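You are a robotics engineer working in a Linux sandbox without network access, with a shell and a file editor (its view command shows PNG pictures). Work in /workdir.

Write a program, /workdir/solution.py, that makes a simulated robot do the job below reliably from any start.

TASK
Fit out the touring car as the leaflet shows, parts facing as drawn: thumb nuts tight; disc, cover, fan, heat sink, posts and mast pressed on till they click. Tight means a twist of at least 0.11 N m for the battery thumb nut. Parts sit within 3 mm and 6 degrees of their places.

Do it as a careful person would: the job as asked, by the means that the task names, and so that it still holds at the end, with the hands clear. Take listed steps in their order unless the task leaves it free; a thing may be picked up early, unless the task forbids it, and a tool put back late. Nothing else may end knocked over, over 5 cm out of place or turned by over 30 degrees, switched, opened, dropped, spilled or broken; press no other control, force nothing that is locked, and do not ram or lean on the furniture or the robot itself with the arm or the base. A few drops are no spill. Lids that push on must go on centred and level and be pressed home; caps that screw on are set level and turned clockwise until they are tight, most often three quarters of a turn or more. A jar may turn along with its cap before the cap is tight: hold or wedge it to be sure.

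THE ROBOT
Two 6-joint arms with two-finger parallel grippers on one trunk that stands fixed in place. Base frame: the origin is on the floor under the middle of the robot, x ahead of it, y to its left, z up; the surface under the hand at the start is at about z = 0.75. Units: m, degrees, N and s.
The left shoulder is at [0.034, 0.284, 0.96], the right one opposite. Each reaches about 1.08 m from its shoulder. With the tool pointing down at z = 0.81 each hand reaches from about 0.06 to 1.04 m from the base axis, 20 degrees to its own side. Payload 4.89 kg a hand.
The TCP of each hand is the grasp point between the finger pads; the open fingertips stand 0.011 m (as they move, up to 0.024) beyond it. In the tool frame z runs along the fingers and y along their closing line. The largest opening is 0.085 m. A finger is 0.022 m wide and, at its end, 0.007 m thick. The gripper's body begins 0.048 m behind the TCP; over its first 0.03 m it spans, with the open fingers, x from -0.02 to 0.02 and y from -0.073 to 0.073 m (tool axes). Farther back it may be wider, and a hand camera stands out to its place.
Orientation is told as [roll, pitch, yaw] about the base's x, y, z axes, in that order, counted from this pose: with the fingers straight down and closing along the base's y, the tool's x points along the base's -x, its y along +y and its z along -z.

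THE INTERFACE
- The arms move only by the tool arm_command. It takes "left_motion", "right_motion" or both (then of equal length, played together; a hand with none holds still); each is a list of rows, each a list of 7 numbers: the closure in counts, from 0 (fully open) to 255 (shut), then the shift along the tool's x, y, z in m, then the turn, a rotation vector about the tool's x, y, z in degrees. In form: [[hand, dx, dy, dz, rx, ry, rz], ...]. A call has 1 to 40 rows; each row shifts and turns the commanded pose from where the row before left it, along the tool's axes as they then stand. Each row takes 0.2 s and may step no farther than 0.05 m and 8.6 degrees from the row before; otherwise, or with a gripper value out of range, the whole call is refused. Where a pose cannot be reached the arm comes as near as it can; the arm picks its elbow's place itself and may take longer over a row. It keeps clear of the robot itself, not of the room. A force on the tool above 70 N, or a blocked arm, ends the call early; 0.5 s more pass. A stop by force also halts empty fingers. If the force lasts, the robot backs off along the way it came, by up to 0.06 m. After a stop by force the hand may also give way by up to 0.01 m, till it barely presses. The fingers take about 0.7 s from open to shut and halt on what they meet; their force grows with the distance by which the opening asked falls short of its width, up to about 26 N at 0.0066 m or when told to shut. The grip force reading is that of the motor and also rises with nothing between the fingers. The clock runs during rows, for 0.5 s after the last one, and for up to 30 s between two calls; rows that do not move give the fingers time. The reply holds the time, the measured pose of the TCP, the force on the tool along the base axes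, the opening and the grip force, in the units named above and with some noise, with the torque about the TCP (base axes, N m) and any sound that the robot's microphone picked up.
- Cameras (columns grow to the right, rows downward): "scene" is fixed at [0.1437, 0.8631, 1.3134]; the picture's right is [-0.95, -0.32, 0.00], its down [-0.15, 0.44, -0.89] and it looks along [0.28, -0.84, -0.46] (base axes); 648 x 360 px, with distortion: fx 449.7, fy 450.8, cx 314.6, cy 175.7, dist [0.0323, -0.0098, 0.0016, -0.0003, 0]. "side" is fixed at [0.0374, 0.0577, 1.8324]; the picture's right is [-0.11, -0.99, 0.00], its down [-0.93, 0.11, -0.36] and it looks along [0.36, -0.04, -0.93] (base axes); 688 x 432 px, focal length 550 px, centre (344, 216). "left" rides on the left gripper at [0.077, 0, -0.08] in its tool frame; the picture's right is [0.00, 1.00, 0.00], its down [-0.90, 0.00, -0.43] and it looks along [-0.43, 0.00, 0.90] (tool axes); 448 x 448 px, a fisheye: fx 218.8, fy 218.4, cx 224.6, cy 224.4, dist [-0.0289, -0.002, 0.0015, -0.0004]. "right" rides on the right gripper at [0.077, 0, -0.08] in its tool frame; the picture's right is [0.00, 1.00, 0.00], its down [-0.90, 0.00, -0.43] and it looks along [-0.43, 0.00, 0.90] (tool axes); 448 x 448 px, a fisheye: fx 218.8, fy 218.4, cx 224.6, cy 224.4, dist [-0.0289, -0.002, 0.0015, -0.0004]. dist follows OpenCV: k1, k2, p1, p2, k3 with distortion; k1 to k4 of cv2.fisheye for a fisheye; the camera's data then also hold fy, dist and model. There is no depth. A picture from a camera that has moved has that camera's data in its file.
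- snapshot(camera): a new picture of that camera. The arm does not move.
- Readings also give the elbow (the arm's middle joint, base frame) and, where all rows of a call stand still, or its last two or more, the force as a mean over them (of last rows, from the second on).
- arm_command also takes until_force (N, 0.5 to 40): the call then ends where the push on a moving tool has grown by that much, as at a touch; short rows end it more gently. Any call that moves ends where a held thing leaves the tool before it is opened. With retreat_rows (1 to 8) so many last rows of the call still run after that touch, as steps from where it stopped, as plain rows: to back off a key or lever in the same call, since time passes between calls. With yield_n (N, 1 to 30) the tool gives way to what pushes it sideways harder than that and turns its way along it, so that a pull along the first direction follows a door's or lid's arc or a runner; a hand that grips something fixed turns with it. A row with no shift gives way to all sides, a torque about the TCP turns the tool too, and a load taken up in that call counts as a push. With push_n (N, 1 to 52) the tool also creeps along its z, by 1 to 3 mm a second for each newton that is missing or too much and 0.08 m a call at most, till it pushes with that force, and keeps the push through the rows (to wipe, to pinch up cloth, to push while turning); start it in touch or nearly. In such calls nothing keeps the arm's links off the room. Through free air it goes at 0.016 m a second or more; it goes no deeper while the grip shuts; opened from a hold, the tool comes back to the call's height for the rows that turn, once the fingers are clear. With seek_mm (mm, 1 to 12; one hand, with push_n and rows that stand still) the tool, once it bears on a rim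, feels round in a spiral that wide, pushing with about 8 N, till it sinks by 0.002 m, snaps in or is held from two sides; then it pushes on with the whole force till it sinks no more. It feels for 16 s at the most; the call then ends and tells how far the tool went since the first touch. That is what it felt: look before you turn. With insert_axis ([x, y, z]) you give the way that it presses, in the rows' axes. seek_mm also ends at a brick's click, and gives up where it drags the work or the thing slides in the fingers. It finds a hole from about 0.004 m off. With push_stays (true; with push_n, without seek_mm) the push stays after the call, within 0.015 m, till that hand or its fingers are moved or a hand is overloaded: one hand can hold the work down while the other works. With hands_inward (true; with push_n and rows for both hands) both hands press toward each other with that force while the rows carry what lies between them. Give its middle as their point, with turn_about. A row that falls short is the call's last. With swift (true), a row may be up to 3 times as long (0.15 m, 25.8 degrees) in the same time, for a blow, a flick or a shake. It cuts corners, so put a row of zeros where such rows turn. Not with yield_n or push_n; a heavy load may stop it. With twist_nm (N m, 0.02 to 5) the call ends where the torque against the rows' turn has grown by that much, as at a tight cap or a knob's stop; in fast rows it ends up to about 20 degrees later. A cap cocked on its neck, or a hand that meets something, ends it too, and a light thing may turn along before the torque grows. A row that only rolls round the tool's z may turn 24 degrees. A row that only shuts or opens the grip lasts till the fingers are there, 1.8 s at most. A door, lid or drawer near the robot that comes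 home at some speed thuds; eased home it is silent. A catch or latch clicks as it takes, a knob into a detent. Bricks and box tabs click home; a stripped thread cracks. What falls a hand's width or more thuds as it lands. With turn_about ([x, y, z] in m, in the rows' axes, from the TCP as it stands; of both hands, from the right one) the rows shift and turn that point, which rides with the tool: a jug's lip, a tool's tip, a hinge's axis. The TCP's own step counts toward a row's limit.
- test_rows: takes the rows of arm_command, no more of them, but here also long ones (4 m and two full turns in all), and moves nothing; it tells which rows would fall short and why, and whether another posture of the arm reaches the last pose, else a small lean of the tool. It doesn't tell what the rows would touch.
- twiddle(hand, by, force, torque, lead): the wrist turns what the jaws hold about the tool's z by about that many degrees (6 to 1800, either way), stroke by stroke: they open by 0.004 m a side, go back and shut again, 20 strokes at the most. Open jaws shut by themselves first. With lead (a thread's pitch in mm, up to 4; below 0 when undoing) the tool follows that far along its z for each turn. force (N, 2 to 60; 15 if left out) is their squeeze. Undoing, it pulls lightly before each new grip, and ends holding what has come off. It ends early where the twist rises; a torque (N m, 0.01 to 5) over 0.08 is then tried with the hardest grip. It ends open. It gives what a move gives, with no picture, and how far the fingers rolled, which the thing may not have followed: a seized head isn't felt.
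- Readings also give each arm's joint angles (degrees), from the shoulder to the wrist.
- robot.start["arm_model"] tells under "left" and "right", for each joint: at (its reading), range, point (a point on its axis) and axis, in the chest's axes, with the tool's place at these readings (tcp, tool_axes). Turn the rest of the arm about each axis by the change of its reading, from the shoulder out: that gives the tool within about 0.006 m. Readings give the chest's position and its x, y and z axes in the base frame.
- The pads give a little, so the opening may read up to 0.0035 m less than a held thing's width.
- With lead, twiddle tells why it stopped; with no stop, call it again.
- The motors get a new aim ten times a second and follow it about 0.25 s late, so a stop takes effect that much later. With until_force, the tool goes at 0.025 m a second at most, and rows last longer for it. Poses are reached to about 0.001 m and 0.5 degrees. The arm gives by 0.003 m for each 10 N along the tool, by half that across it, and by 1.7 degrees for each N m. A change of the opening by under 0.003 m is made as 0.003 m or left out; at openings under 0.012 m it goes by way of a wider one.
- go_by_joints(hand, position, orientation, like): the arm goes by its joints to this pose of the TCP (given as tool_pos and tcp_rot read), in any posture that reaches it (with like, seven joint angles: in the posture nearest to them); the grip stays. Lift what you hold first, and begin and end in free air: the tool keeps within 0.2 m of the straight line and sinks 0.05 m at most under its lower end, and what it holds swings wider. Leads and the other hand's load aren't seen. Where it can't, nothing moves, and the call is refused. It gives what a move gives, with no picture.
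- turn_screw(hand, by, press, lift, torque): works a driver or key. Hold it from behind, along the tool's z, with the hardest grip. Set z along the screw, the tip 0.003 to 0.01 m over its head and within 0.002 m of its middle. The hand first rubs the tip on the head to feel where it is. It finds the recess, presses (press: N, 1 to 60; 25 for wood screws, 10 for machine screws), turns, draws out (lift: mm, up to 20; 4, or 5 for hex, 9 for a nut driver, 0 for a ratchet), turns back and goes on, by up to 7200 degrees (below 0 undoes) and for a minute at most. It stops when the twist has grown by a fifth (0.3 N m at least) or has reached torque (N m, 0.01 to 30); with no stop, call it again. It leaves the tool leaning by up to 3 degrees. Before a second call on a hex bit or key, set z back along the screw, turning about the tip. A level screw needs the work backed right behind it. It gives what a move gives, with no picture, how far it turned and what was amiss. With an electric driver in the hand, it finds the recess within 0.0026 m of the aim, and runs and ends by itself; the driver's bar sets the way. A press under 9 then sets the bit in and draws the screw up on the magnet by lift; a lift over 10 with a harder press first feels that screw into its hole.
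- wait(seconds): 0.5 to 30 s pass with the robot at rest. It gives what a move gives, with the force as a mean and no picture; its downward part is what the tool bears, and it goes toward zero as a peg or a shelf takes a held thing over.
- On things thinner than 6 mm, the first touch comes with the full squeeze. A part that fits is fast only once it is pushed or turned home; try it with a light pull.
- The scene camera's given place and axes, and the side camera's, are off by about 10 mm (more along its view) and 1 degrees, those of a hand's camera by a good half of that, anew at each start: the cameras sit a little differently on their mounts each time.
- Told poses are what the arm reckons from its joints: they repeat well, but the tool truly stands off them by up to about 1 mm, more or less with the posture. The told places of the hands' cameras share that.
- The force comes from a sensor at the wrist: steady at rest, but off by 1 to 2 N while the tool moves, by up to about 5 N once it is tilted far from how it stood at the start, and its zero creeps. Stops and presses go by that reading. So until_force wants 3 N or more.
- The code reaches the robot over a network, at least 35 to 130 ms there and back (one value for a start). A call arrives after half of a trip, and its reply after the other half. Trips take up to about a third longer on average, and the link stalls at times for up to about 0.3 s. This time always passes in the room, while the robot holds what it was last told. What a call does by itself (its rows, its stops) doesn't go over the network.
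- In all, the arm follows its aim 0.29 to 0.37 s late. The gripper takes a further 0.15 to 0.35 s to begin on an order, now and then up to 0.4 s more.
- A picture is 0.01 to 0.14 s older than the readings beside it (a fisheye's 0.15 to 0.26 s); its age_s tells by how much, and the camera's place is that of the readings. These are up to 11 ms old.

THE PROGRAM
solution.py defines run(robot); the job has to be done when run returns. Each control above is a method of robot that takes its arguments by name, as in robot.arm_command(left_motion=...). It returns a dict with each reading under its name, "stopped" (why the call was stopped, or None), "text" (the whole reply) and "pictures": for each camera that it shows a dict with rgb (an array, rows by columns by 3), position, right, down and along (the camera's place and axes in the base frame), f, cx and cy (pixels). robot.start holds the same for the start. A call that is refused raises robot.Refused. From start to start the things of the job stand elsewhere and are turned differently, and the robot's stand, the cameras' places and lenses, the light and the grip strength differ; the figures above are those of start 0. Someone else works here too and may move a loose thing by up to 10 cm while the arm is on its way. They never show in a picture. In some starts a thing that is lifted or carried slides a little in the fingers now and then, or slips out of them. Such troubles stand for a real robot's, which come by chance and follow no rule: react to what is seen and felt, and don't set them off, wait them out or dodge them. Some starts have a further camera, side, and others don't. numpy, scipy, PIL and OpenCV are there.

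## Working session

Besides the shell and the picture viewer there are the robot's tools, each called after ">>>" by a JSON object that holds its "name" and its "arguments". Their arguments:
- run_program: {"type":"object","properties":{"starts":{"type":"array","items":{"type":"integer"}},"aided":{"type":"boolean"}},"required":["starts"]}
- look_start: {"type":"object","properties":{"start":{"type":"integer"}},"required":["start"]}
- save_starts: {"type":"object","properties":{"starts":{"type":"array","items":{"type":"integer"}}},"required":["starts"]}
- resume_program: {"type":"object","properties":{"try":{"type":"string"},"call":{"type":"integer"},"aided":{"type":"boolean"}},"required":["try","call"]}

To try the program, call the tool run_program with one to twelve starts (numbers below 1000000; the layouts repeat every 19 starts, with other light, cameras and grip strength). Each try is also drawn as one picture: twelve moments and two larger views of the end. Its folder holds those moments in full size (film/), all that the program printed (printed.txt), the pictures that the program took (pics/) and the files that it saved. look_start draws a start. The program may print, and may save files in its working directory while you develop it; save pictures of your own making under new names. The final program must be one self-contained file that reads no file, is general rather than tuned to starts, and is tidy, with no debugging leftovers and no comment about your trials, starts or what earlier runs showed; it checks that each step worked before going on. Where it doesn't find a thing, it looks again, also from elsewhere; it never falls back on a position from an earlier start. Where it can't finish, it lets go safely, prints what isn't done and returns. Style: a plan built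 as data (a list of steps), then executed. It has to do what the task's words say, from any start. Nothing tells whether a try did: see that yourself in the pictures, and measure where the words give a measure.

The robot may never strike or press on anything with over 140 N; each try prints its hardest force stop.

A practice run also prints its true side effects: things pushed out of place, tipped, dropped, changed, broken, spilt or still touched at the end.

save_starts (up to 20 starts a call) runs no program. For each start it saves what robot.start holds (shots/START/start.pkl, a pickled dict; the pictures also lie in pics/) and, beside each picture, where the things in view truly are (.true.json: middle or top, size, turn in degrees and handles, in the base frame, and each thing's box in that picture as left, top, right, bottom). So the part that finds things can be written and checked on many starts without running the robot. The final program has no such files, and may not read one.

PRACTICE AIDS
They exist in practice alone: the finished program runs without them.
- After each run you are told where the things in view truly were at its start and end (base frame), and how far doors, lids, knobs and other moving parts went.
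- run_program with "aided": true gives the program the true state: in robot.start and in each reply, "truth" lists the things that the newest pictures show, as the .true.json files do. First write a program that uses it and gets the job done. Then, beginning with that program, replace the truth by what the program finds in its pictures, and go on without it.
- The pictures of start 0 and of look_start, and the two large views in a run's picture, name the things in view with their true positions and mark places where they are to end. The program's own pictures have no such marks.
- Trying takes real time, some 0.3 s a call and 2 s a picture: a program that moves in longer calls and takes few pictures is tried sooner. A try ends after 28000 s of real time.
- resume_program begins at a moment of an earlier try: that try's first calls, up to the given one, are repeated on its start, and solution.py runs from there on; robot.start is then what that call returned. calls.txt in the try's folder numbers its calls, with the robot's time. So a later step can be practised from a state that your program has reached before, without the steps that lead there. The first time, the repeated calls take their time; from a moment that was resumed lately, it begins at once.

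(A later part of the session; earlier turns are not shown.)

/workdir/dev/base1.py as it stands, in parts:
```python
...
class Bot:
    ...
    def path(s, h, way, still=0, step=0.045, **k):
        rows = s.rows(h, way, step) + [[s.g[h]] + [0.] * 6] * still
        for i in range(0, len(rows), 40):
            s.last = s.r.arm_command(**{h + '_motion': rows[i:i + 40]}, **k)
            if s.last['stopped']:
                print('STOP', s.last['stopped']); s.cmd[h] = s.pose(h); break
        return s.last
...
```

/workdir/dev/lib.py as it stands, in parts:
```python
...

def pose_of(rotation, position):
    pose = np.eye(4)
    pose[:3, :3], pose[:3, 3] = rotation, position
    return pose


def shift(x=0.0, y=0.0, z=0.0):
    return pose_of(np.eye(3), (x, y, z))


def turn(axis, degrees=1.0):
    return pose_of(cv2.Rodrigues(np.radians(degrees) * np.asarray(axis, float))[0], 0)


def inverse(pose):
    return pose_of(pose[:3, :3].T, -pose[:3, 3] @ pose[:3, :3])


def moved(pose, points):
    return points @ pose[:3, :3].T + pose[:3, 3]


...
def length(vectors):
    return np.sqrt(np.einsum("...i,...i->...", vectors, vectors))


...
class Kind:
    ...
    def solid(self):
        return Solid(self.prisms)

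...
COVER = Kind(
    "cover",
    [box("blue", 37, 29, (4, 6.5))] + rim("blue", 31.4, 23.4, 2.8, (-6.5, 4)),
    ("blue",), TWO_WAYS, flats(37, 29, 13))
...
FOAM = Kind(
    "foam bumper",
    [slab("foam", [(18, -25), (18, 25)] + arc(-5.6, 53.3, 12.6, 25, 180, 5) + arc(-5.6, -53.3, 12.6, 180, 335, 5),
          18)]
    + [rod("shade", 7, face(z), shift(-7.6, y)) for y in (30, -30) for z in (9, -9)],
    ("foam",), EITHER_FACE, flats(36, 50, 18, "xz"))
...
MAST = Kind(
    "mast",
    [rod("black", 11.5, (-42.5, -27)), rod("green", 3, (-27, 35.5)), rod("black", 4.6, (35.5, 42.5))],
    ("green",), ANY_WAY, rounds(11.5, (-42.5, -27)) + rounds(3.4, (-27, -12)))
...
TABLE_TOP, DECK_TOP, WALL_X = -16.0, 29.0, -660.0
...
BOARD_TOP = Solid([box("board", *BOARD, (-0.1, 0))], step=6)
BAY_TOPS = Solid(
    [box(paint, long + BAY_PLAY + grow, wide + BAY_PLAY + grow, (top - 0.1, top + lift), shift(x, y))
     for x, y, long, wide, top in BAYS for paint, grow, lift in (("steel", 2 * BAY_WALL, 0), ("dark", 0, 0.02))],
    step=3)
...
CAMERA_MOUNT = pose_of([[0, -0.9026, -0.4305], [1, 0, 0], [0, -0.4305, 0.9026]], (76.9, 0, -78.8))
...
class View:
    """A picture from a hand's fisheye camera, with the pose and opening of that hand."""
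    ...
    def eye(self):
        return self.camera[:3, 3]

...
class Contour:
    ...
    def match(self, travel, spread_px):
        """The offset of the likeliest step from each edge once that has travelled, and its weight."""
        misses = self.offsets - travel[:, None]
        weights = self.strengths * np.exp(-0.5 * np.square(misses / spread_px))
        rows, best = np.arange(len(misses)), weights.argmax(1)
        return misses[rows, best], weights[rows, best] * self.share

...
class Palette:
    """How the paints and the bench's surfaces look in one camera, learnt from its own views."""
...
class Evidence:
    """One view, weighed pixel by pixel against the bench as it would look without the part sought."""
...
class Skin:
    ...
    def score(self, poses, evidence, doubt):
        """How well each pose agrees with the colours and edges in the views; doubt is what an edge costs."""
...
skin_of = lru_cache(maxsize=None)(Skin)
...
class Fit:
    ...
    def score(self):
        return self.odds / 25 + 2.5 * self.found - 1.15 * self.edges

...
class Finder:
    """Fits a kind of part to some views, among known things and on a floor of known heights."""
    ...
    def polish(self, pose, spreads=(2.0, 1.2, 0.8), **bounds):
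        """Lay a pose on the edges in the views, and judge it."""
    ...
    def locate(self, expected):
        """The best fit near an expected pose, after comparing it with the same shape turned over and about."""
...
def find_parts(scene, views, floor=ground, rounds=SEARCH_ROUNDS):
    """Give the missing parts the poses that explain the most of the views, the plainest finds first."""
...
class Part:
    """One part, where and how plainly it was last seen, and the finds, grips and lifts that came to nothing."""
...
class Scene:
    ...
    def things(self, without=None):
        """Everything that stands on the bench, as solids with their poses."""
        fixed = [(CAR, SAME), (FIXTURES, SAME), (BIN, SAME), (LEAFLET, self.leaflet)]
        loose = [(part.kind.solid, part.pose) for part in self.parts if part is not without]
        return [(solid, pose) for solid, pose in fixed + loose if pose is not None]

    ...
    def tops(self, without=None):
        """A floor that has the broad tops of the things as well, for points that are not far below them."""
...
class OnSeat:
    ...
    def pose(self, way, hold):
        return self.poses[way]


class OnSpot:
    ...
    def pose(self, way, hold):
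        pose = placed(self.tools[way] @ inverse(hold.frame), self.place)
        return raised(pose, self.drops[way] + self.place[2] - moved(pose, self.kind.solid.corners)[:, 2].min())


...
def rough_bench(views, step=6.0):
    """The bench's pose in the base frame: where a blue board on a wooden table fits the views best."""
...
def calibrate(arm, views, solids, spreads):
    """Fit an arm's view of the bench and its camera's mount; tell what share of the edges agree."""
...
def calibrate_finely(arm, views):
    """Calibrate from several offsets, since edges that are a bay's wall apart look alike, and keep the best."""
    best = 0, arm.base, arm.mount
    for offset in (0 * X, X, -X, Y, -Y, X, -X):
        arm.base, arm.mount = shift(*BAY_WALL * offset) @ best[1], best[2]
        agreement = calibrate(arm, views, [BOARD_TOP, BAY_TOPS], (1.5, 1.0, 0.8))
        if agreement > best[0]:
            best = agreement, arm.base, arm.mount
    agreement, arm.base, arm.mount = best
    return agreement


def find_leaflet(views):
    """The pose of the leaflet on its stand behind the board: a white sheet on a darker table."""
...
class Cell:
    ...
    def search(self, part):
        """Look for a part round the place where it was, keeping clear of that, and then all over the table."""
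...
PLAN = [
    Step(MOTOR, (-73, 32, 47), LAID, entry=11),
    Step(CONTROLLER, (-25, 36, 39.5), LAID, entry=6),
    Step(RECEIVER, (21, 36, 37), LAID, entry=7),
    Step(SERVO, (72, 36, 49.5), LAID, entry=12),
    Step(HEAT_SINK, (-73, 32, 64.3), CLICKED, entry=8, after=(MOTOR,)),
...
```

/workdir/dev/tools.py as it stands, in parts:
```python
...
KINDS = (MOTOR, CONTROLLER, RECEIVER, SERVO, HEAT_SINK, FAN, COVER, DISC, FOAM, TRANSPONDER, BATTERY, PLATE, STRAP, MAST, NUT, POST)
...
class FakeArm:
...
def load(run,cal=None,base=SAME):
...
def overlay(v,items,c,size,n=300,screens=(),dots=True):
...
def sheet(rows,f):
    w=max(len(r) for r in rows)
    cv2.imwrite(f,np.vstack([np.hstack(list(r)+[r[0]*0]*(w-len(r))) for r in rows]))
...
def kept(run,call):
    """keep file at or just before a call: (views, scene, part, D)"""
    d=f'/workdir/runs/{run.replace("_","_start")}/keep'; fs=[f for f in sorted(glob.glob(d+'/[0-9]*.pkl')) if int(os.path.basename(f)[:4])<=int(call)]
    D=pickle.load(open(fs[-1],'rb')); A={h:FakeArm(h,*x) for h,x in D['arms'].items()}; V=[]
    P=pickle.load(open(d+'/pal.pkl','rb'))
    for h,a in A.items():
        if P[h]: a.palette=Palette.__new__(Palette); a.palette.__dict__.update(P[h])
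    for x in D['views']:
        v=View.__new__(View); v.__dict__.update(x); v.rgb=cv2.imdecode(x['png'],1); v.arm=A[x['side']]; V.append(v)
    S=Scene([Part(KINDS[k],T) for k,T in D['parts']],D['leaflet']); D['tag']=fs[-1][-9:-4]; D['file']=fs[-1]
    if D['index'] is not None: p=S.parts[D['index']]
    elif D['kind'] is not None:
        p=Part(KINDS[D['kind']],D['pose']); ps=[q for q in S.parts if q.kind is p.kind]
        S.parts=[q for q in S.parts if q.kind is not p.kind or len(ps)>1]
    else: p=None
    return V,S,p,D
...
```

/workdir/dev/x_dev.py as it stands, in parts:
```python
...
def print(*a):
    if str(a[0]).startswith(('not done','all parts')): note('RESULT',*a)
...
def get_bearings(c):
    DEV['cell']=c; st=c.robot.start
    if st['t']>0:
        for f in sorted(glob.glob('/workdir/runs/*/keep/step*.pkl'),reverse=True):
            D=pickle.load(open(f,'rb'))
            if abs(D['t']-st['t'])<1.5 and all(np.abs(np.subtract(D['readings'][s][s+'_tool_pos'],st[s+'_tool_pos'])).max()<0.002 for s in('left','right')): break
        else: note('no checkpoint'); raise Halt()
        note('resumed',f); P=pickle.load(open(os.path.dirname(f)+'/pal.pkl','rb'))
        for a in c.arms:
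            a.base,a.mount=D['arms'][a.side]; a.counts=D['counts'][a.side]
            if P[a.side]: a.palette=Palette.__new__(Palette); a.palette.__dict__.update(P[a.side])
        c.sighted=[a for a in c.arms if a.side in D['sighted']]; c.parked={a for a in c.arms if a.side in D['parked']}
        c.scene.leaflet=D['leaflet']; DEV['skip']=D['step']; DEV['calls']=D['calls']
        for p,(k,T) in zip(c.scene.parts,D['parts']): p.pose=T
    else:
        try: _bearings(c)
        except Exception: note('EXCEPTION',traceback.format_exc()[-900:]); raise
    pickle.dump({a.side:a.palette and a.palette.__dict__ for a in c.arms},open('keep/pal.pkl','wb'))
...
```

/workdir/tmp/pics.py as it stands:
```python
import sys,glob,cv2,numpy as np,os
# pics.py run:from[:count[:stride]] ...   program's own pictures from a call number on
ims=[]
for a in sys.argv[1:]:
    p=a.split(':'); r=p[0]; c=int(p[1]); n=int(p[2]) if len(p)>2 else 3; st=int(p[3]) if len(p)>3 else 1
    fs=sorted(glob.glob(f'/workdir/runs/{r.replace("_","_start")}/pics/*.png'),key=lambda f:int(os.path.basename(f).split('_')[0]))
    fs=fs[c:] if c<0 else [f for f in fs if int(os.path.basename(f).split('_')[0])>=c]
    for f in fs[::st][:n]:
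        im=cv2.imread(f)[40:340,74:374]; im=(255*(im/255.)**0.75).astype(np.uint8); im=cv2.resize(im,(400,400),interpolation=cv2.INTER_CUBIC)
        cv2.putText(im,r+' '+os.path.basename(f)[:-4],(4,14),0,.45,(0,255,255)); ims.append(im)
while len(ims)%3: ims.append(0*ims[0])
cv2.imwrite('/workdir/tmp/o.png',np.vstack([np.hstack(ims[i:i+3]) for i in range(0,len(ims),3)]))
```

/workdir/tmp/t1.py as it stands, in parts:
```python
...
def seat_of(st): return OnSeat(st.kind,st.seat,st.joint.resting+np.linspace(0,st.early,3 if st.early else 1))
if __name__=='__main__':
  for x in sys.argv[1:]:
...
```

View /workdir/tmp/o.png

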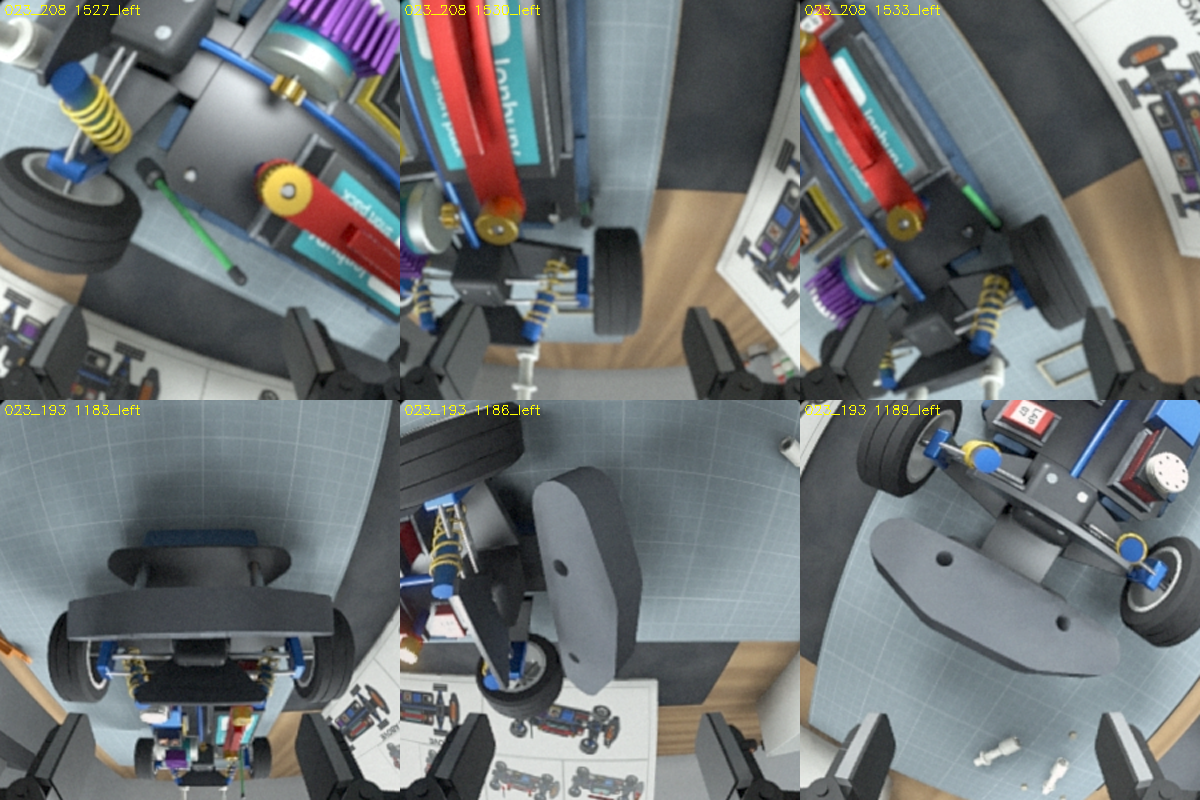

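```bash
cd /workdir; cat > tmp/off.py <<'E'
from tools import *
import glob,json,lib
def pics_of(run):
    d=f'/workdir/runs/{run.replace("_","_start")}'
    return d,sorted((int(os.path.basename(f).split('_')[0]),os.path.basename(f)[:-4].split('_')[1],f) for f in glob.glob(d+'/pics/*.png') if f[:-4].endswith(('left','right')))
def view_of(entry,A):
    n,h,f=entry; j=json.load(open(f[:-4]+'.json')); j['rgb']=cv2.imread(f)[:,:,::-1]
    axes=np.stack([j['right'],j['down'],j['along']],1); R=Rotation.from_matrix(axes@CAMERA_MOUNT[:3,:3].T).as_matrix()
    A[h].reading={h+'_tool_pos':np.array(j['position'])-R@CAMERA_MOUNT[:3,3]/1000,h+'_width':0.085}
    v=View(j,A[h]); v.n=n; return v
def offline(run):
    """arms, scene (as surveyed), list of picture entries"""
    d,P=pics_of(run); A={h:FakeArm(h) for h in('left','right')}
    if os.path.exists(d+'/off.pkl'):
        D=pickle.load(open(d+'/off.pkl','rb'))
        for h,a in A.items(): a.base,a.mount,pal=D['arms'][h]; a.palette=Palette.__new__(Palette); a.palette.__dict__.update(pal)
        return A,Scene([Part(KINDS[k],T) for k,T in D['parts']],D['leaflet']),P
    first=[view_of(e,A) for e in P if e[0]==0]; rest=[e for e in P if e[0]>0]
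    base=inverse(rough_bench(first)); S=Scene([Part(s.kind) for s in PLAN]); survey=[]
    for a in A.values(): a.base=base
    S.leaflet=find_leaflet(first)
    for h,n in(('left',18),('right',15)):
        a=A[h]; V=[view_of(e,A) for e in [e for e in rest if e[1]==h][:n]]
        calibrate(a,V[:6],[BOARD_TOP],(9,6,3)); calibrate(a,V[:6],[BOARD_TOP,BAY_TOPS],(1.5,1.0)); S.leaflet=find_leaflet(first+V[:6])
        print(h,'agreement',round(calibrate_finely(a,V),2),'bench',inverse(a.base)[:3,3]); a.palette=Palette(V,S.things()); survey+=V
    find_parts(S,survey)
    pickle.dump(dict(arms={h:(a.base,a.mount,a.palette.__dict__) for h,a in A.items()},parts=[(KINDS.index(p.kind),p.pose) for p in S.parts],leaflet=S.leaflet),open(d+'/off.pkl','wb'))
    return A,S,P
def show(T): return 'None' if T is None else f'{T[:3,3].round(1)} {Rotation.from_matrix(T[:3,:3]).as_euler("xyz",degrees=True).round()}'
def groups(A,P):
    """(picture no, side, point looked at) for each picture"""
    out=[]
    for e in P:
        if e[0]==0: continue
        j=json.load(open(e[2][:-4]+'.json')); a=A[e[1]]; eye=moved(a.base,1000*np.array(j['position'])); R=a.base[:3,:3]@np.stack([j['right'],j['down'],j['along']],1)
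        s=R@CAMERA_MOUNT[:3,:3].T@turn(Y,-18)[:3,2]; out.append((e,eye,s))
    return out
if __name__=='__main__':
    for run in sys.argv[1:]:
        A,S,P=offline(run); print(run)
        for p in S.parts:
            if p.kind in(COVER,MAST,FOAM): print('  ',p.kind.name,show(p.pose))
        G=groups(A,P)[33:]; i=0; line=[]
        while i<len(G)-2:
            M=sum(np.eye(3)-np.outer(s,s) for _,_,s in G[i:i+3]); b=sum((np.eye(3)-np.outer(s,s))@e for _,e,s in G[i:i+3]); c=np.linalg.lstsq(M,b,rcond=None)[0]
            if max(length(np.cross(c-e,s)) for _,e,s in G[i:i+3])<9 and len({g[0][1] for g in G[i:i+3]})==1: line.append(f'{G[i][0][0]}{G[i][0][1][0]}({c[0]:.0f},{c[1]:.0f},{c[2]:.0f})'); i+=3
            else: line.append('.'); i+=1
        print(' '.join(line).replace('. ','.'))
E
./all2 tmp/off.py "023_201 023_193" "023_208 023_190"
```

```text
left agreement 0.78 bench [543.11  75.34 765.23]
right agreement 0.75 bench [542.89  74.71 765.96]
023_201
   cover [ 232.5 -118.5    0.7] [-152.   13.  -21.]
   foam bumper [165.3 162.2   9. ] [  0.  -0. 178.]
   mast [-355.2  107.3   43.1] [-0.  0. -7.]
126r(-438,-97,2) 159r(-73,32,46) 172l(52,-119,4) 203l(310,-56,11) 234l(-25,36,39) 244l(288,221,-9) 276l(21,36,37) 285l(125,-127,3) 318l(72,36,49) 330r(-153,219,0) 364l(310,-145,-11) 396l(232,-119,0) 426l(291,-66,16) 455l(300,-66,15) 484l(300,-66,7) 529l(300,-67,9) 575l(299,-68,11) 621l(299,-67,9) 667l(298,-67,7) 695l(301,-66,15) 724l(300,-66,7) 769l(299,-66,5) 815l(300,-66,9) 860l(78,119,4) 893l(166,162,9) 922l(250,-16,11) 957l(192,-0,38) 970r(-372,143,6) 1000r(85,-36,34) 1009r(-351,54,13) 1037r(-351,53,8) 1066r(-351,60,7) 1094r(-352,59,14) 1123r(-352,61,12) 1154r(0,-33,41) 1165l(7,115,7) 1195l(184,-0,53) 1206r(-275,184,6) 1235r(-0,-33,60) 1244r(-203,75,6) 1274r(60,-33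,68) 1295r(60,-33,63) 1306l(-64,233,-10) 1337l(-60,-33,67) 1359l(-60,-33,62) 1370r(-355,107,43) 1403l(238,86,7) 1433l(305,26,7) 1464l(184,-30,73) 1482l(230,222,-9) 1512l(345,122,22) 1542l(300,-66,5) 1585l(300,-66,7) 1630l(301,-67,7) 1658l(300,-66,15) 1686l(300,-66,7) 1714l(301,-66,14) 1743l(299,-66,7) 1787l(300,-67,7) 1816l(300,-66,14) 1844l(300,-66,10)
left agreement 0.75 bench [693.68 -25.39 766.04]
right agreement 0.75 bench [692.44 -24.77 765.45]
023_193
   cover [ 177.1 -140.    -9.5] [ 0.  0. 61.]
   foam bumper [232.1 213.9   2.7] [  1. -43. -90.]
   mast [-355.   107.1   42.8] [0. 0. 4.]
126r(-211,238,2) 159r(-73,32,46) 172l(206,-82,10) 204l(-25,36,39) 214l(20,244,-8) 245l(-20,154,15) 275l(-20,154,12) 306l(21,36,37) 315l(91,-148,5) 346l(73,36,48) 358r(-333,183,8) 392l(279,-132,-11) 425l(177,-140,-10) 457l(287,-54,4) 490l(232,214,2) 523l(193,-0,37) ....545l(-23,251,6) ....566l(20,31,65) ....591l(108,-228,16) 605r(119,-223,19) ..623l(184,0,70) 636r(184,-1,69) 648l(185,1,69) 661r(-411,26,-8) 690r(-370,13,9) 719r(85,-36,35) 729r(-330,-107,11) 761r(-0,-33,41) 770r(-166,137,6) 801r(-0,-33,60) 810r(-211,93,6) 841r(60,-33,68) 864r(60,-33,63) 873r(-287,215,-11) 902r(-60,-33,68) 925r(-60,-33,63) 934r(-355,108,44) 967l(-76,216,-8) 995l(-29,163,7) 1024l(-30,163,25) 1055l(235,160,6) 1087l(184,-0,69) 1100r(185,-0,68) 1112l(186,1,68) 1125r(185,-0,69) 1137l(186,1,68) ....1158l(186,-1,69) 1170r(184,-0,66) 1183l(186,2,69)
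left agreement 0.66 bench [593.07  75.11 765.84]
right agreement 0.75 bench [593.77  75.62 766.07]
023_208
   cover [187.8 135.7   6.2] [ 1. -1. 22.]
   foam bumper [150.8 228.6  -7. ] [-0. -1. 84.]
   mast [-354.7  108.9   43.1] [ 0. -0.  4.]
125r(-241,3,18) 159r(-71,32,45) 172l(29,154,10) 203l(-25,36,39) 213l(211,3,9) 245l(21,36,37) 254l(-71,-141,-7) 282l(-9,-120,-7) 313l(300,-16,21) 344l(72,36,49) 356r(-333,-20,8) 390l(113,163,4) 423l(188,135,6) 454l(339,-111,-8) 496l(151,228,-7) 526l(300,13,10) 559l(192,-0,38) 572r(-430,-91,-11) 602r(84,-36,35) 611r(-243,199,12) 642r(-0,-33,42) 654l(21,224,-11) 684l(185,0,54) 695r(-127,197,6) 723l(-100,148,8) 753l(-0,-33,60) 765r(-220,120,5) 796r(60,-33,68) 818r(60,-33,62) 827r(-247,-120,-11) 858r(-60,-33,68) 880r(-60,-33,62) 889r(-354,110,43) 922r(-87,-49,72) 935l(-61,-63,2) .........................1024l(-93,-55,42) 1037r(-94,-54,41) 1049l(-93,-54,41) ....1074l(-93,-54,42) 1086r(-94,-54,41) .........................1179l(265,123,22) 1212l(219,-114,2) 1245l(184,-30,73) 1263l(357,136,7) 1292l(-150,28,98) 1311l(345,239,-7) 1346l(-150,-28,99) 1364l(-93,-55,43) .........................1453l(-82,-73,88) 1465r(-82,-64,36) 1478l(-82,-64,36) 1490r(-83,-65,36) 1502l(-81,-64,37) 1515r(-83,-65,36) 1527l(-82,-65,37)
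left agreement 0.75 bench [542.89  24.16 765.8 ]
right agreement 0.74 bench [543.92  24.5  765.08]
023_190
   cover [296.7 -97.3   6.4] [ -1.  -1. -58.]
   foam bumper [  38.5 -100.8    9.2] [  0.  -1. -94.]
   mast [-354.9  108.    43.2] [-0.  0. -5.]
126r(-360,181,21) 159r(-73,32,50) 172l(212,67,11) 204l(-25,36,39) 214l(202,215,2) 244l(201,164,8) 275l(21,36,37) 285l(218,-147,4) 316l(72,36,50) 328r(-338,-139,1) 356r(-105,12,39) ....380l(-90,-30,45) 410l(201,164,13) 442l(184,-91,4) 476l(297,-97,6) 503l(207,-54,8) 532l(200,164,8) 561l(200,165,15) 590l(200,165,10) 636l(200,167,6) 682l(200,166,7) 728l(200,165,8) 774l(200,165,8) 802l(167,146,9) 848l(341,47,4) 879l(38,-100,9) 903l(38,-101,9) 928l(40,-101,8) 954l(38,-102,8) 983l(249,63,15) 1016l(191,-0,38) 1027r(-229,157,8) 1057r(85,-36,37) 1066r(-199,235,6) 1098r(-1,-33,44) 1109l(52,173,5) 1138l(184,0,53) 1149r(-125,159,9) 1180r(0,-33,63) 1189r(-195,115,8) 1220r(60,-33,70) 1241r(59,-33,65) 1250r(-241,-15,7) 1280r(-60,-33,70) 1303r(-60,-33,65) 1312r(-355,109,47) 1344l(294,-1,6) 1374l(184,30,74) 1392l(302,104,6) 1424l(310,5,7) 1454l(184,-30,73) 1472l(302,152,6) 1504l(-150,28,98) 1522l(354,92,8) 1553l(182,161,6) 1596l(182,161,7) 1639l(182,160,9) 1684l(182,161,8) 1712l(20,164,7) 1741l(20,164,14) 1770l(20,164,9)
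```

```bash
cd /workdir; cat > tmp/offv.py <<'E'
from off import *
# offv.py run:KIND:picno ...  fits the kind in the 3 pictures from picno on and shows them
rows=[]; dots='-n' not in sys.argv
for a in sys.argv[1:]:
    if a[0]=='-': continue
    run,kind,n=a.split(':'); kind=getattr(lib,kind); A,S,P=offline(run); G=[g for g in groups(A,P) if g[0][0]>=int(n)][:3]
    M=sum(np.eye(3)-np.outer(s,s) for _,_,s in G); c=np.linalg.lstsq(M,sum((np.eye(3)-np.outer(s,s))@e for _,e,s in G),rcond=None)[0]
    V=[view_of(g[0],A) for g in G]; th=S.things()[:4]; F=Finder(kind,[Evidence(v,th) for v in V],th,ground if c[2]<DECK_TOP else Scene([],S.leaflet).tops())
    fit=F.locate(shift(*c)); print(a,show(fit.pose),f'support {fit.support:.2f} score {fit.score:.0f}')
    for v in V:
        im=overlay(v,[(kind.solid,fit.pose)],c,2*kind.solid.radius+20,n=200,screens=th+[v.hand],dots=dots); cv2.putText(im,a,(2,12),0,.4,(0,255,255)); rows.append(im)
sheet([rows[i:i+6] for i in range(0,len(rows),6)],'tmp/o.png')
E
./py tmp/offv.py -n 023_201:COVER:396 023_201:COVER:426 023_201:COVER:455 023_201:COVER:484 023_201:COVER:1816 023_201:COVER:1844 023_190:COVER:561 023_190:COVER:590
```

```text
023_201:COVER:396 [ 232.  -118.8    0.2] [ 29.  12. -21.] support 0.74 score 1488
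023_201:COVER:426 [290.2 -74.7   6.5] [-180.    0.    0.] support 0.72 score 1419
023_201:COVER:455 [299.4 -65.6  14.4] [ -91.   -0. -179.] support 0.58 score 1133
023_201:COVER:484 [299.5 -66.6   6.7] [0. 1. 1.] support 0.73 score 1350
023_201:COVER:1816 [299.9 -66.5  14.3] [ -90.    0. -179.] support 0.66 score 1312
023_201:COVER:1844 [299.6 -69.2   5.9] [ 1. -1.  0.] support 0.69 score 1400
023_190:COVER:561 [199.7 164.2  14.8] [-91.   0.  60.] support 0.63 score 1469
023_190:COVER:590 [200.3 166.5   7.2] [ 0. -1. -0.] support 0.66 score 1594
```

View /workdir/tmp/o.png

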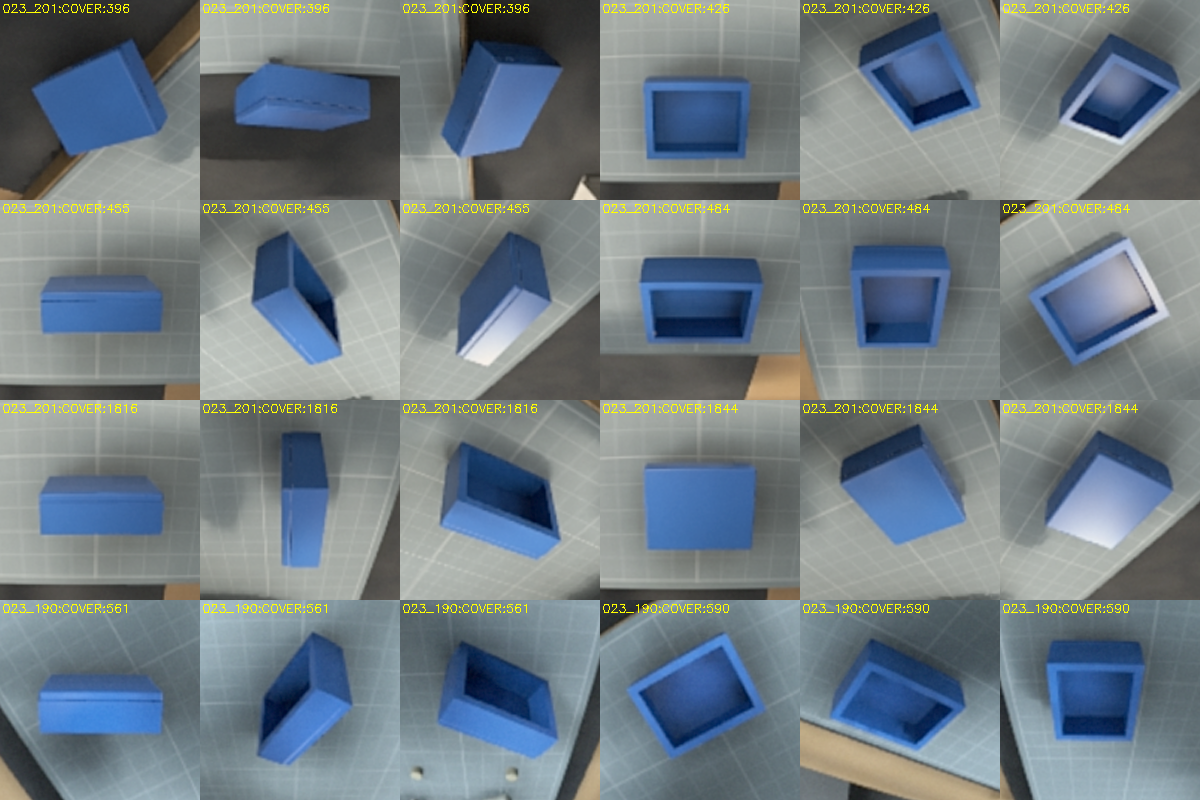

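```bash
cd /workdir; cat > tmp/flip.py <<'E'
from off import *
for a in sys.argv[1:]:
    run,kind,n=a.split(':'); kind=getattr(lib,kind); A,S,P=offline(run); G=[g for g in groups(A,P) if g[0][0]>=int(n)][:3]
    M=sum(np.eye(3)-np.outer(s,s) for _,_,s in G); c=np.linalg.lstsq(M,sum((np.eye(3)-np.outer(s,s))@e for _,e,s in G),rcond=None)[0]
    V=[view_of(g[0],A) for g in G]; th=S.things()[:4]; F=Finder(kind,[Evidence(v,th) for v in V],th,ground)
    fit=F.locate(shift(*c)); print(a)
    for T in (fit.pose,fit.pose@turn(X,180)):
        f=F.polish(T); print('  ',show(f.pose),f'odds {f.odds/25:.0f} found {f.found:.0f} edges {f.edges:.0f} support {f.support:.2f} score {f.score:.0f} coarse {skin_of(kind,250).score(f.pose[None],F.evidence,0.3)[0]:.0f}')
E
./all2 tmp/flip.py "023_201:COVER:396 023_201:COVER:426 023_201:COVER:455 023_201:COVER:484 023_201:COVER:529" "023_201:COVER:1816 023_201:COVER:1844 023_190:COVER:561 023_190:COVER:590 023_190:COVER:636"
```

```text
023_201:COVER:396
   [ 232.  -118.8    0.2] [ 29.  12. -21.] odds 1277 found 211 edges 274 support 0.74 score 1488 coarse 1971
   [ 232.  -118.8    0.2] [-151.   12.  -21.] odds 1361 found 219 edges 352 support 0.60 score 1503 coarse 1857
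023_201:COVER:426
   [290.2 -74.7   6.5] [-180.    0.    0.] odds 1177 found 258 edges 350 support 0.72 score 1420 coarse 2152
   [290.2 -74.7   6.5] [0. 0. 0.] odds 1196 found 199 edges 268 support 0.72 score 1385 coarse 2142
023_201:COVER:455
   [299.4 -65.6  14.4] [ -91.   -0. -179.] odds 1025 found 185 edges 308 support 0.58 score 1134 coarse 1411
   [299.4 -65.6  14.4] [  89.   -0. -179.] odds 905 found 194 edges 291 support 0.64 score 1055 coarse 1517
023_201:COVER:484
   [299.5 -66.6   6.7] [0. 1. 1.] odds 1159 found 194 edges 257 support 0.73 score 1350 coarse 1950
   [299.5 -66.5   6.7] [-180.    0.    1.] odds 1017 found 263 edges 351 support 0.73 score 1271 coarse 1965
023_201:COVER:529
   [298.7 -67.3   6.3] [ 1. -0.  0.] odds 1369 found 180 edges 257 support 0.67 score 1523 coarse 2152
   [298.7 -67.3   6.3] [-180.   -0.    0.] odds 1311 found 238 edges 352 support 0.66 score 1501 coarse 2197
023_201:COVER:1816
   [299.9 -66.5  14.3] [ -90.    0. -179.] odds 1154 found 191 edges 277 support 0.66 score 1312 coarse 1594
   [300.  -66.5  14.3] [  90.    0. -179.] odds 1043 found 195 edges 285 support 0.66 score 1203 coarse 1563
023_201:COVER:1844
   [299.6 -69.2   5.9] [ 1. -1.  1.] odds 1222 found 202 edges 283 support 0.69 score 1402 coarse 2072
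   [299.6 -69.2   5.9] [-179.   -1.    0.] odds 1203 found 203 edges 367 support 0.54 score 1289 coarse 1507
023_190:COVER:561
   [199.7 164.2  14.8] [-91.   0.  60.] odds 1329 found 194 edges 300 support 0.63 score 1471 coarse 1811
   [199.7 164.2  14.8] [89.  0. 60.] odds 1244 found 210 edges 330 support 0.62 score 1389 coarse 1960
023_190:COVER:590
   [200.4 166.5   7.2] [ 0. -0. -0.] odds 1445 found 182 edges 267 support 0.66 score 1593 coarse 2369
   [200.3 166.5   7.2] [-180.   -1.    0.] odds 1403 found 239 edges 360 support 0.65 score 1587 coarse 2307
023_190:COVER:636
   [199.8 166.5   6.6] [ 0. -1. -0.] odds 1469 found 163 edges 292 support 0.54 score 1539 coarse 2200
   [199.8 166.5   6.6] [-180.   -1.   -0.] odds 1420 found 212 edges 384 support 0.54 score 1508 coarse 2143
```

```bash
cd /workdir; ./py tmp/offv.py 023_208:MAST:889 023_208:MAST:922 023_208:MAST:1037 023_208:MAST:1527 023_193:FOAM:523 023_193:FOAM:648; grep -h -A3 "push_n=28" runs/022_start*/log.txt runs/018_start*/log.txt | grep -v "^--" | cut -c1-130 | head -40; awk '$2>1425 && $2<1500' runs/023_start208/calls.txt | tr '\n' ';'
```

```text
023_208:MAST:889 [-354.8  108.8   42.6] [0. 0. 3.] support 0.78 score 543
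023_208:MAST:922 [-93.7 -54.1  42.6] [ 1. 20. 27.] support 0.53 score 80
023_208:MAST:1037 [-88.1 -67.6  43. ] [-4. 23. -9.] support 0.43 score -1
023_208:MAST:1527 [-80.7 -64.6  39.1] [ 0.  0. 13.] support 0.00 score -116
023_193:FOAM:523 [184.6  -3.9  68.9] [  2. -38.  -1.] support 0.49 score 433
023_193:FOAM:648 [184.2   6.5  69.2] [  4. -38.  -1.] support 0.34 score 204
292 420       > push_n=28 z=75.5 F=[-3. -2. 20.] w=37.4  snap
293 422       > push_n=2 z=75.5 F=[ 4. -1.  2.] w=37.4  
295 426 fan
306 448   seen 0.58 odds 2.5 [80.  96.4  5.7] [ 1. -0. 20.]
325 477       > push_n=28 z=74.1 F=[-6.  5. 27.] w=24.8  snap
326 479       > push_n=2 z=74.4 F=[0. 0. 3.] w=24.8  
328 483 cover
338 497   seen 0.65 odds 3.0 [267.3 -62.3   7.2] [  0.   1. -85.]
357 524       > push_n=28 z=61.9 F=[-7.  4. 29.] w=28.9  snap
358 526       > push_n=2 z=61.9 F=[0. 0. 3.] w=28.9  
360 530 disc
370 545   seen 0.65 odds 2.3 [ 204.2 -101.5    4.8] [ 1. -0.  8.]
819 1553       > push_n=28 z=71.4 F=[-8. -4. 28.] w=3.3  snap
820 1554       > push_n=2 z=71.4 F=[-1. -1.  1.] w=3.3  
822 1558 post
833 1579   seen 0.59 odds 1.6 [186.1 116.8   8.5] [-89. -35. 168.]
963 1802       > push_n=28 z=131.7 F=[-2.  3. 26.] w=6.7  snap
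964 1803       > push_n=2 z=132.1 F=[1. 1. 3.] w=6.7  
966 1808 post
976 1823   seen 0.67 odds 2.3 [314.4 113.9   7.7] [-84.  80. 105.]
1025 1894       > push_n=28 z=135.2 F=[ 1.  3. 27.] w=6.7  snap
1026 1896       > push_n=2 z=135.2 F=[ 4. -0.  3.] w=6.7  
1030 1909 RESULT all parts are fitted
1030 1909 end cpu 183 ['410188', '294972']
319 479       > push_n=28 z=80.7 F=[-7. -5. 26.] w=37.3  snap
320 480       > push_n=2 z=80.7 F=[ 0. -0.  0.] w=37.3  
322 485 fan
333 503   seen 0.70 odds 2.1 [344.9  67.2   6.3] [-0. -0.  0.]
352 528       > push_n=28 z=75.6 F=[-7.  5. 28.] w=24.8  snap
353 530       > push_n=2 z=75.8 F=[-2.  1.  3.] w=24.8  
355 534 cover
365 548   seen 0.66 odds 2.6 [ 278.8 -136.4   -8.7] [  2.   0. 111.]
384 576       > push_n=28 z=62.0 F=[-7.  4. 29.] w=29.2  snap
385 577       > push_n=2 z=62.0 F=[-1.  1.  3.] w=29.2  
387 581 disc
397 596   seen 0.69 odds 2.1 [ 341.7 -145.6  -10.8] [-0. -0.  5.]
416 625       > push_n=28 z=90.4 F=[-6.  3. 29.] w=19.7  snap
417 627       > push_n=2 z=90.6 F=[-1.  0.  3.] w=19.7  
419 631 foam bumper
429 645   seen 0.66 odds 1.1 [150.2 167.8   9.7] [ 0. -0. 90.]
811 1425.8 s twiddle;812 1487.3 s twiddle;
```

View /workdir/tmp/o.png

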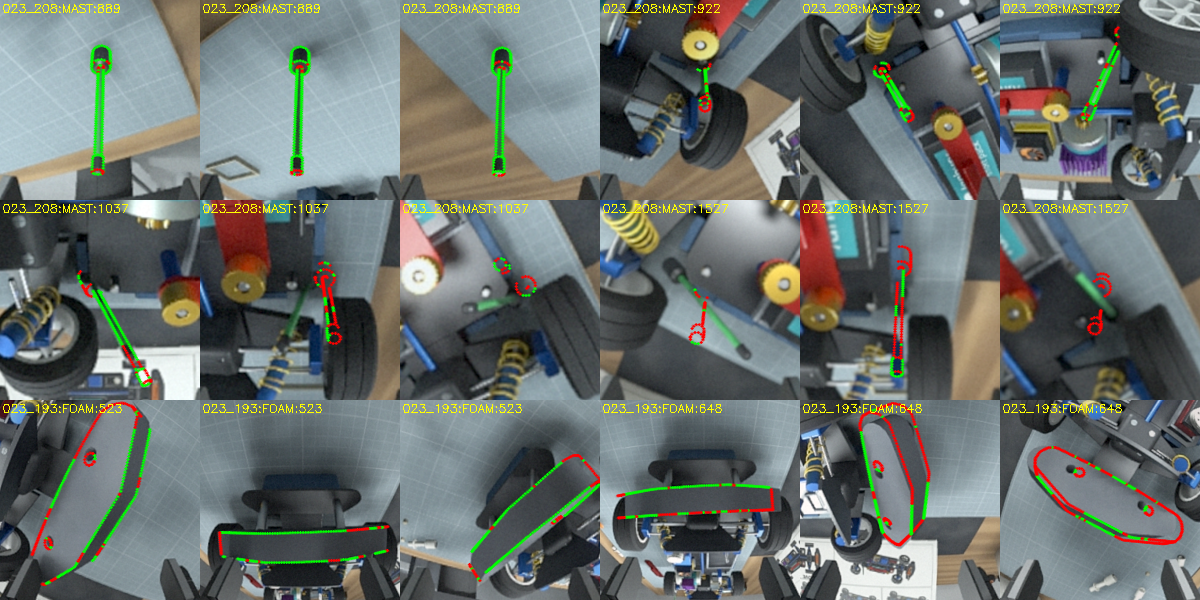

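```bash
cd /workdir; cat > tmp/st.py <<'E'
import glob,re,sys
names='motor|speed controller|receiver|servo|heat sink|fan|cover|disc|foam bumper|transponder|battery|bumper plate|strap|thumb nut|mast|post'
for f in sorted(sum([glob.glob(f'/workdir/runs/{r}_start*/log.txt') for r in sys.argv[2:]],[])):
    cur=None; out=[]
    for l in open(f):
        m=re.match(rf'\d+ \d+ ({names})$',l.strip())
        if m: cur=m.group(1); continue
        if cur!=sys.argv[1]: continue
        l=l.strip()
        if ' grip ' in l and 'seats=True' in l: out.append('| '+' '.join(l.split()[6:8]))
        elif 'took' in l: out.append('w'+re.search(r'width ([\d.]+)',l).group(1))
        elif '  at [' in l: out.append(re.sub(r'\s+',' ',l[l.index('['):]))
        elif 'push_n' in l and 'push_n=2 ' not in l: out.append('P'+re.search(r'push_n=(\d+)',l).group(1)+('!' if 'snap' in l else '')+' w'+re.search(r'w=([\d.]+)',l).group(1))
        elif 'TROUBLE' in l: out.append(l[l.index('TROUBLE')+8:][:25].upper())
        elif 'pressed' in l: out.append('pressed')
    print(f.split('/')[3].replace('start',''),' '.join(out)[:330])
E
python3 tmp/st.py "foam bumper" 018 022; python3 tmp/st.py mast 018 022; grep -n "def drag" -A26 src_v3/70_skills.py | head -60
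```

```text
018_23 THE FINGERS MET SOMETHING THE FINGERS MET SOMETHING THE FINGERS MET SOMETHING THE FINGERS MET SOMETHING THE FINGERS MET SOMETHING THE FINGERS MET SOMETHING w0.0 THE FINGERS DID NOT CLOSE w27.7 | 1/0 w36+10/10 w24.7 [ 0.4 -0.1 31.5] P10 w36.1 [ 0.9 0.4 -0.3]
018_3 | 43/0 w36+7/10 w25.3 IT DID NOT COME FREE w12.5 | 0/0 w36+10/10 w25.3 [ 0.1 0.2 31.5] P10 w24.8 [-2.2 -0.6 31. ] [-0.2 -0.4 31.6] P10 w25.3 [ 6.6 -2.5 31.3] IT DID NOT GO IN | 1/0 w36+10/10 w25.3 [-0.8 0.3 31.2] P10 w36.0 [ 0.5 0.7 -0.5]
018_30 w24.4 | 6/0 w36+10/10 w24.4 [-0.7 0.5 31.4] P10 w35.9 [ 0.6 -0. -0.7]
018_31 | 0/0 w36+10/10 w24.3 [-0.3 0.3 31. ] P10 w35.9 [ 0.8 0.1 -0.7]
018_36 | 0/0 w36+10/10 w24.9 [-0. 0. 31.8] P10 w35.9 [ 0.4 -0.7 -0.5]
018_38 | 1/0 w36+7/10 w24.4 IT DID NOT COME FREE w24.1 | 0/0 w36+10/10 w24.4 [-0.2 0.3 31.1] P10 w36.0 [ 0.2 0.9 -1.3]
018_39 | 0/0 w36+10/10 w24.8 [-0.1 0.3 31. ] P10 w36.0 [ 0.8 0.2 -0.9]
018_40 | 0/0 w36+10/10 w23.9 [-0.6 0.1 31.1] P10 w35.9 [ 0.5 0.3 -1. ]
018_43 | 1/0 w36+10/10 w23.5 [-0. 0.4 31.4] P10 w34.8 [ 0. 1.3 28.7] [ 0.1 -0.4 18.8] P10 w36.1 [ 0. -0.1 -0.8]
018_45 | 0/0 w36+7/10 w24.8 [-0.7 -0.6 31.7] P10 w35.9 [ 0.5 0.4 -0.4]
018_54 | 0/0 w36+10/10 w24.4 IT DID NOT COME FREE w24.4 IT DID NOT COME FREE | 1/0 w36+10/10 w24.4 IT DID NOT COME FREE w24.4 IT DID NOT COME FREE w24.7 | 30/30 w36+10/10 w24.4 [-0.2 0.4 30.7] P10 w24.4 [-4. 0.4 30.5] [-0.5 -0.5 30.9] P10 w35.9 [ 1. 0.2 -0.7]
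018_56 w24.5 THE LEFT HAND HAS NO ROOM THE RIGHT HAND HAS NO ROO THE LEFT HAND HAS NO ROOM THE RIGHT HAND HAS NO ROO THE LEFT HAND HAS NO ROOM THE RIGHT HAND HAS NO ROO THE LEFT HAND HAS NO ROOM THE LEFT HAND HAS NO ROOM THE RIGHT HAND HAS NO ROO THE LEFT HAND HAS NO ROOM THE RIGHT HAND HAS NO ROO THE LEFT HAND HAS NO ROOM THE RIGHT HA
022_42 w22.9 IT SLIPPED OUT OF THE FIN | 0/0 w36+10/10 w24.8 [ 0.1 0.4 31.6] P10 w35.9 [ 0.9 0.8 -0.3]
022_44 | 0/0 w36+10/10 w24.3 [ 0.3 0. 31.6] P10 w35.9 [ 0.6 1. -0.4]
022_46 | 1/0 w36+10/10 w24.8 [ 0.4 0. 30.8] P10 w36.0 [ 0.5 0.1 -0.9]
022_47 w12.1 | 0/0 w36+10/10 w24.6 [ 0.1 0.2 31.2] P10 w36.3 [ 0.2 0.9 -1. ]
022_48 | 1/0 w36+10/10 w23.9 [-0.5 -0.5 30.9] P10 w35.9 [ 0.2 0.8 -0.6]
022_51 | 0/0 w36+10/10 w24.4 [ 0. 0.5 31.5] P10 w35.9 [ 0.9 0.5 -0.3]
022_52 w24.4 | 0/0 w36+10/10 w23.9 [-0.3 -0.7 30.5] P10 w35.9 [ 0.5 0.3 -1.1]
022_53 | 15/0 w36+10/10 w24.3 [ 0.6 -0.2 31.4] P10 w35.9 [ 0.7 1.2 -0.3]
022_55 | 0/0 w36+10/10 w24.0 [ 0.1 -0.1 31.4] P10 w36.0 [-0.2 1.3 -0.7]
022_62 | 1/0 w36+10/10 w25.2 [ 0.5 -0.1 30.9] P10 w35.9 [ 0.6 0.8 -1. ]
022_73 THE LEFT HAND HAS NO ROOM THE RIGHT HAND HAS NO ROO | 0/0 w36+10/10 w24.1 [-0.1 -0.5 31.6] P10 w36.0 [ 0.1 0.1 -1.1]
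022_75 w23.9 | 1/0 w36+10/10 w23.9 [ 0.3 -0.2 31.1] P10 w35.9 [ 0.2 -0.2 -0.9]
018_23 | 15/15 w3+10/10 w3.0 [ 0.1 -0.1 1.4] P28! w3.0
018_3 | 15/15 w3+10/10 w3.2 [ 0.2 -0.1 8.4] P25! w3.2 [ 0.8 -0.1 0. ]
018_30 | 15/15 w3+10/10 w3.3 [-0.1 -0.1 8.3] P25! w3.3 [2.3 0.9 0.2]
018_31 | 15/15 w3+10/10 w3.2 [-0.5 -0.2 8.3] P25! w3.2 [0.4 0.1 0.4]
018_36 | 15/15 w3+10/10 w3.2 [ 0.2 -0.2 1.5] P28! w3.2
018_38 | 15/15 w3+10/10 w3.2 [0.3 0.3 1.4] P28! w3.2
018_39 | 15/15 w3+10/10 w3.2 [0.2 0.1 1.7] P28! w3.2
018_40 | 15/15 w3+10/10 w3.2 [-0.2 0.1 8.2] P25! w3.2 [0.1 0.2 0.1]
018_43 | 15/15 w3+10/10 w3.3 [-0.1 -0.1 8.7] P25! w3.3 [-1.3 1.3 0.5]
018_45 | 15/15 w3+10/10 w3.3 [0.3 0.5 8.1] P25! w3.3 [-1.2 0.5 0. ]
018_54 | 15/15 w3+10/10 w3.1 [ 0.6 -0.4 8.7] P25! w3.1 [1.4 0.5 0.7]
018_56 | 15/15 w3+10/10 w3.2 [-0.4 0. 8.2] P25! w3.2 [ 0.2 0.4 -0.1]
022_42 | 15/15 w3+10/10 w3.3 [0. 0.1 1.4] P28! w3.3
022_44 | 15/15 w3+10/10 w3.2 [ 0.2 -0. 1. ] P28! w3.2
022_46 | 15/15 w3+10/10 w3.2 [0.2 0. 8.1] P25! w3.2 [-1.3 -0.6 0.2]
022_47 | 15/15 w3+10/10 w3.1 [-0.2 0.2 2.1] P28! w3.1
022_48 | 15/15 w3+10/10 w3.2 [0.2 0.1 0.4] P28! w3.2
022_51 | 15/15 w3+10/10 w3.1 [-0.2 0.1 1.3] P28! w3.1
022_52 | 15/15 w3+10/10 w3.1 [ 0.1 -0.3 1. ] P28! w3.1
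022_53 | 15/15 w3+10/10 w3.2 [0.2 0. 8.5] P25! w3.2 [0.6 0.2 0.2]
022_55 | 15/15 w3+10/10 w3.3 [-0.1 0.2 14.2] P25! w3.3 [ 1.2 -2.1 13. ]
022_62 | 15/15 w3+10/10 w3.1 [-0.3 -0.5 7.8] P25! w3.1 [-1.4 0.8 -0.3]
022_73 | 15/15 w3+10/10 w3.2 [-0.4 -0. 1.5] P28! w3.2
022_75 | 15/15 w3+10/10 w3.2 [0.2 0.6 1.7] P28! w3.2
304:    def drag(self):
305-        """Slide the part into the open under the shut fingertips, or leave it to the other arm."""
306-        arm, part = self.arm, self.part
307-        try:
308-            tool, offset = plan_drag(self.planner, part)
309-        except Trouble:
310-            self.other_arm = self.planner.other if self.planner.other in self.cell.sighted else None
311-            raise
312-        note(f"  drag {offset} slant {slant(tool[:3, 2]):.0f}")
313-        self.reach(tool, 0, 10)
314-        if arm.feel(raised(tool, -4), force=3, stride=2) > 1:
315-            arm.push(5, [shift(*offset) @ arm.tool])
316-            part.pose = shift(*offset) @ part.pose
317-        self.back_off(12)
318-
319-    def get_clear(self):
320-        """Let go and lift the hand off the work."""
321-        arm = self.arm
322-        if arm:
323-            with suppress(Trouble):
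324-                if arm.counts == counts_for(0) and arm.opening > 1:
325-                    arm.feel(raised(arm.tool, -150), force=3)
326-                    arm.set_opening(min(arm.opening + 6, WIDE_OPEN))
327-                    self.back_off()
328-                arm.feel(raised(arm.tool, max(120 - arm.tool[2, 3], 5)), force=15)
329-
330-
```

```bash
cd /workdir; ./py tmp/offv.py 023_201:BATTERY:1009 023_201:BATTERY:1037 023_201:BATTERY:1066 023_201:BATTERY:1094 023_190:FOAM:879 023_190:FOAM:954
```

```text
023_201:BATTERY:1009 [-350.8   54.6   13.4] [ 2.  0. -1.] support 0.52 score 4413
023_201:BATTERY:1037 [-351.2   60.7   13.8] [ 2. -0.  0.] support 0.51 score 4688
023_201:BATTERY:1066 [-351.6   60.    12.1] [-2. -0.  1.] support 0.58 score 4768
023_201:BATTERY:1094 [-351.4   60.9   12.4] [-3. -0.  6.] support 0.56 score 4707
023_190:FOAM:879 [  38.5 -101.     8.9] [ -0.  -1. -94.] support 0.68 score 1116
023_190:FOAM:954 [  38.6 -101.1    8.8] [ -0.  -1. -94.] support 0.71 score 1388
```

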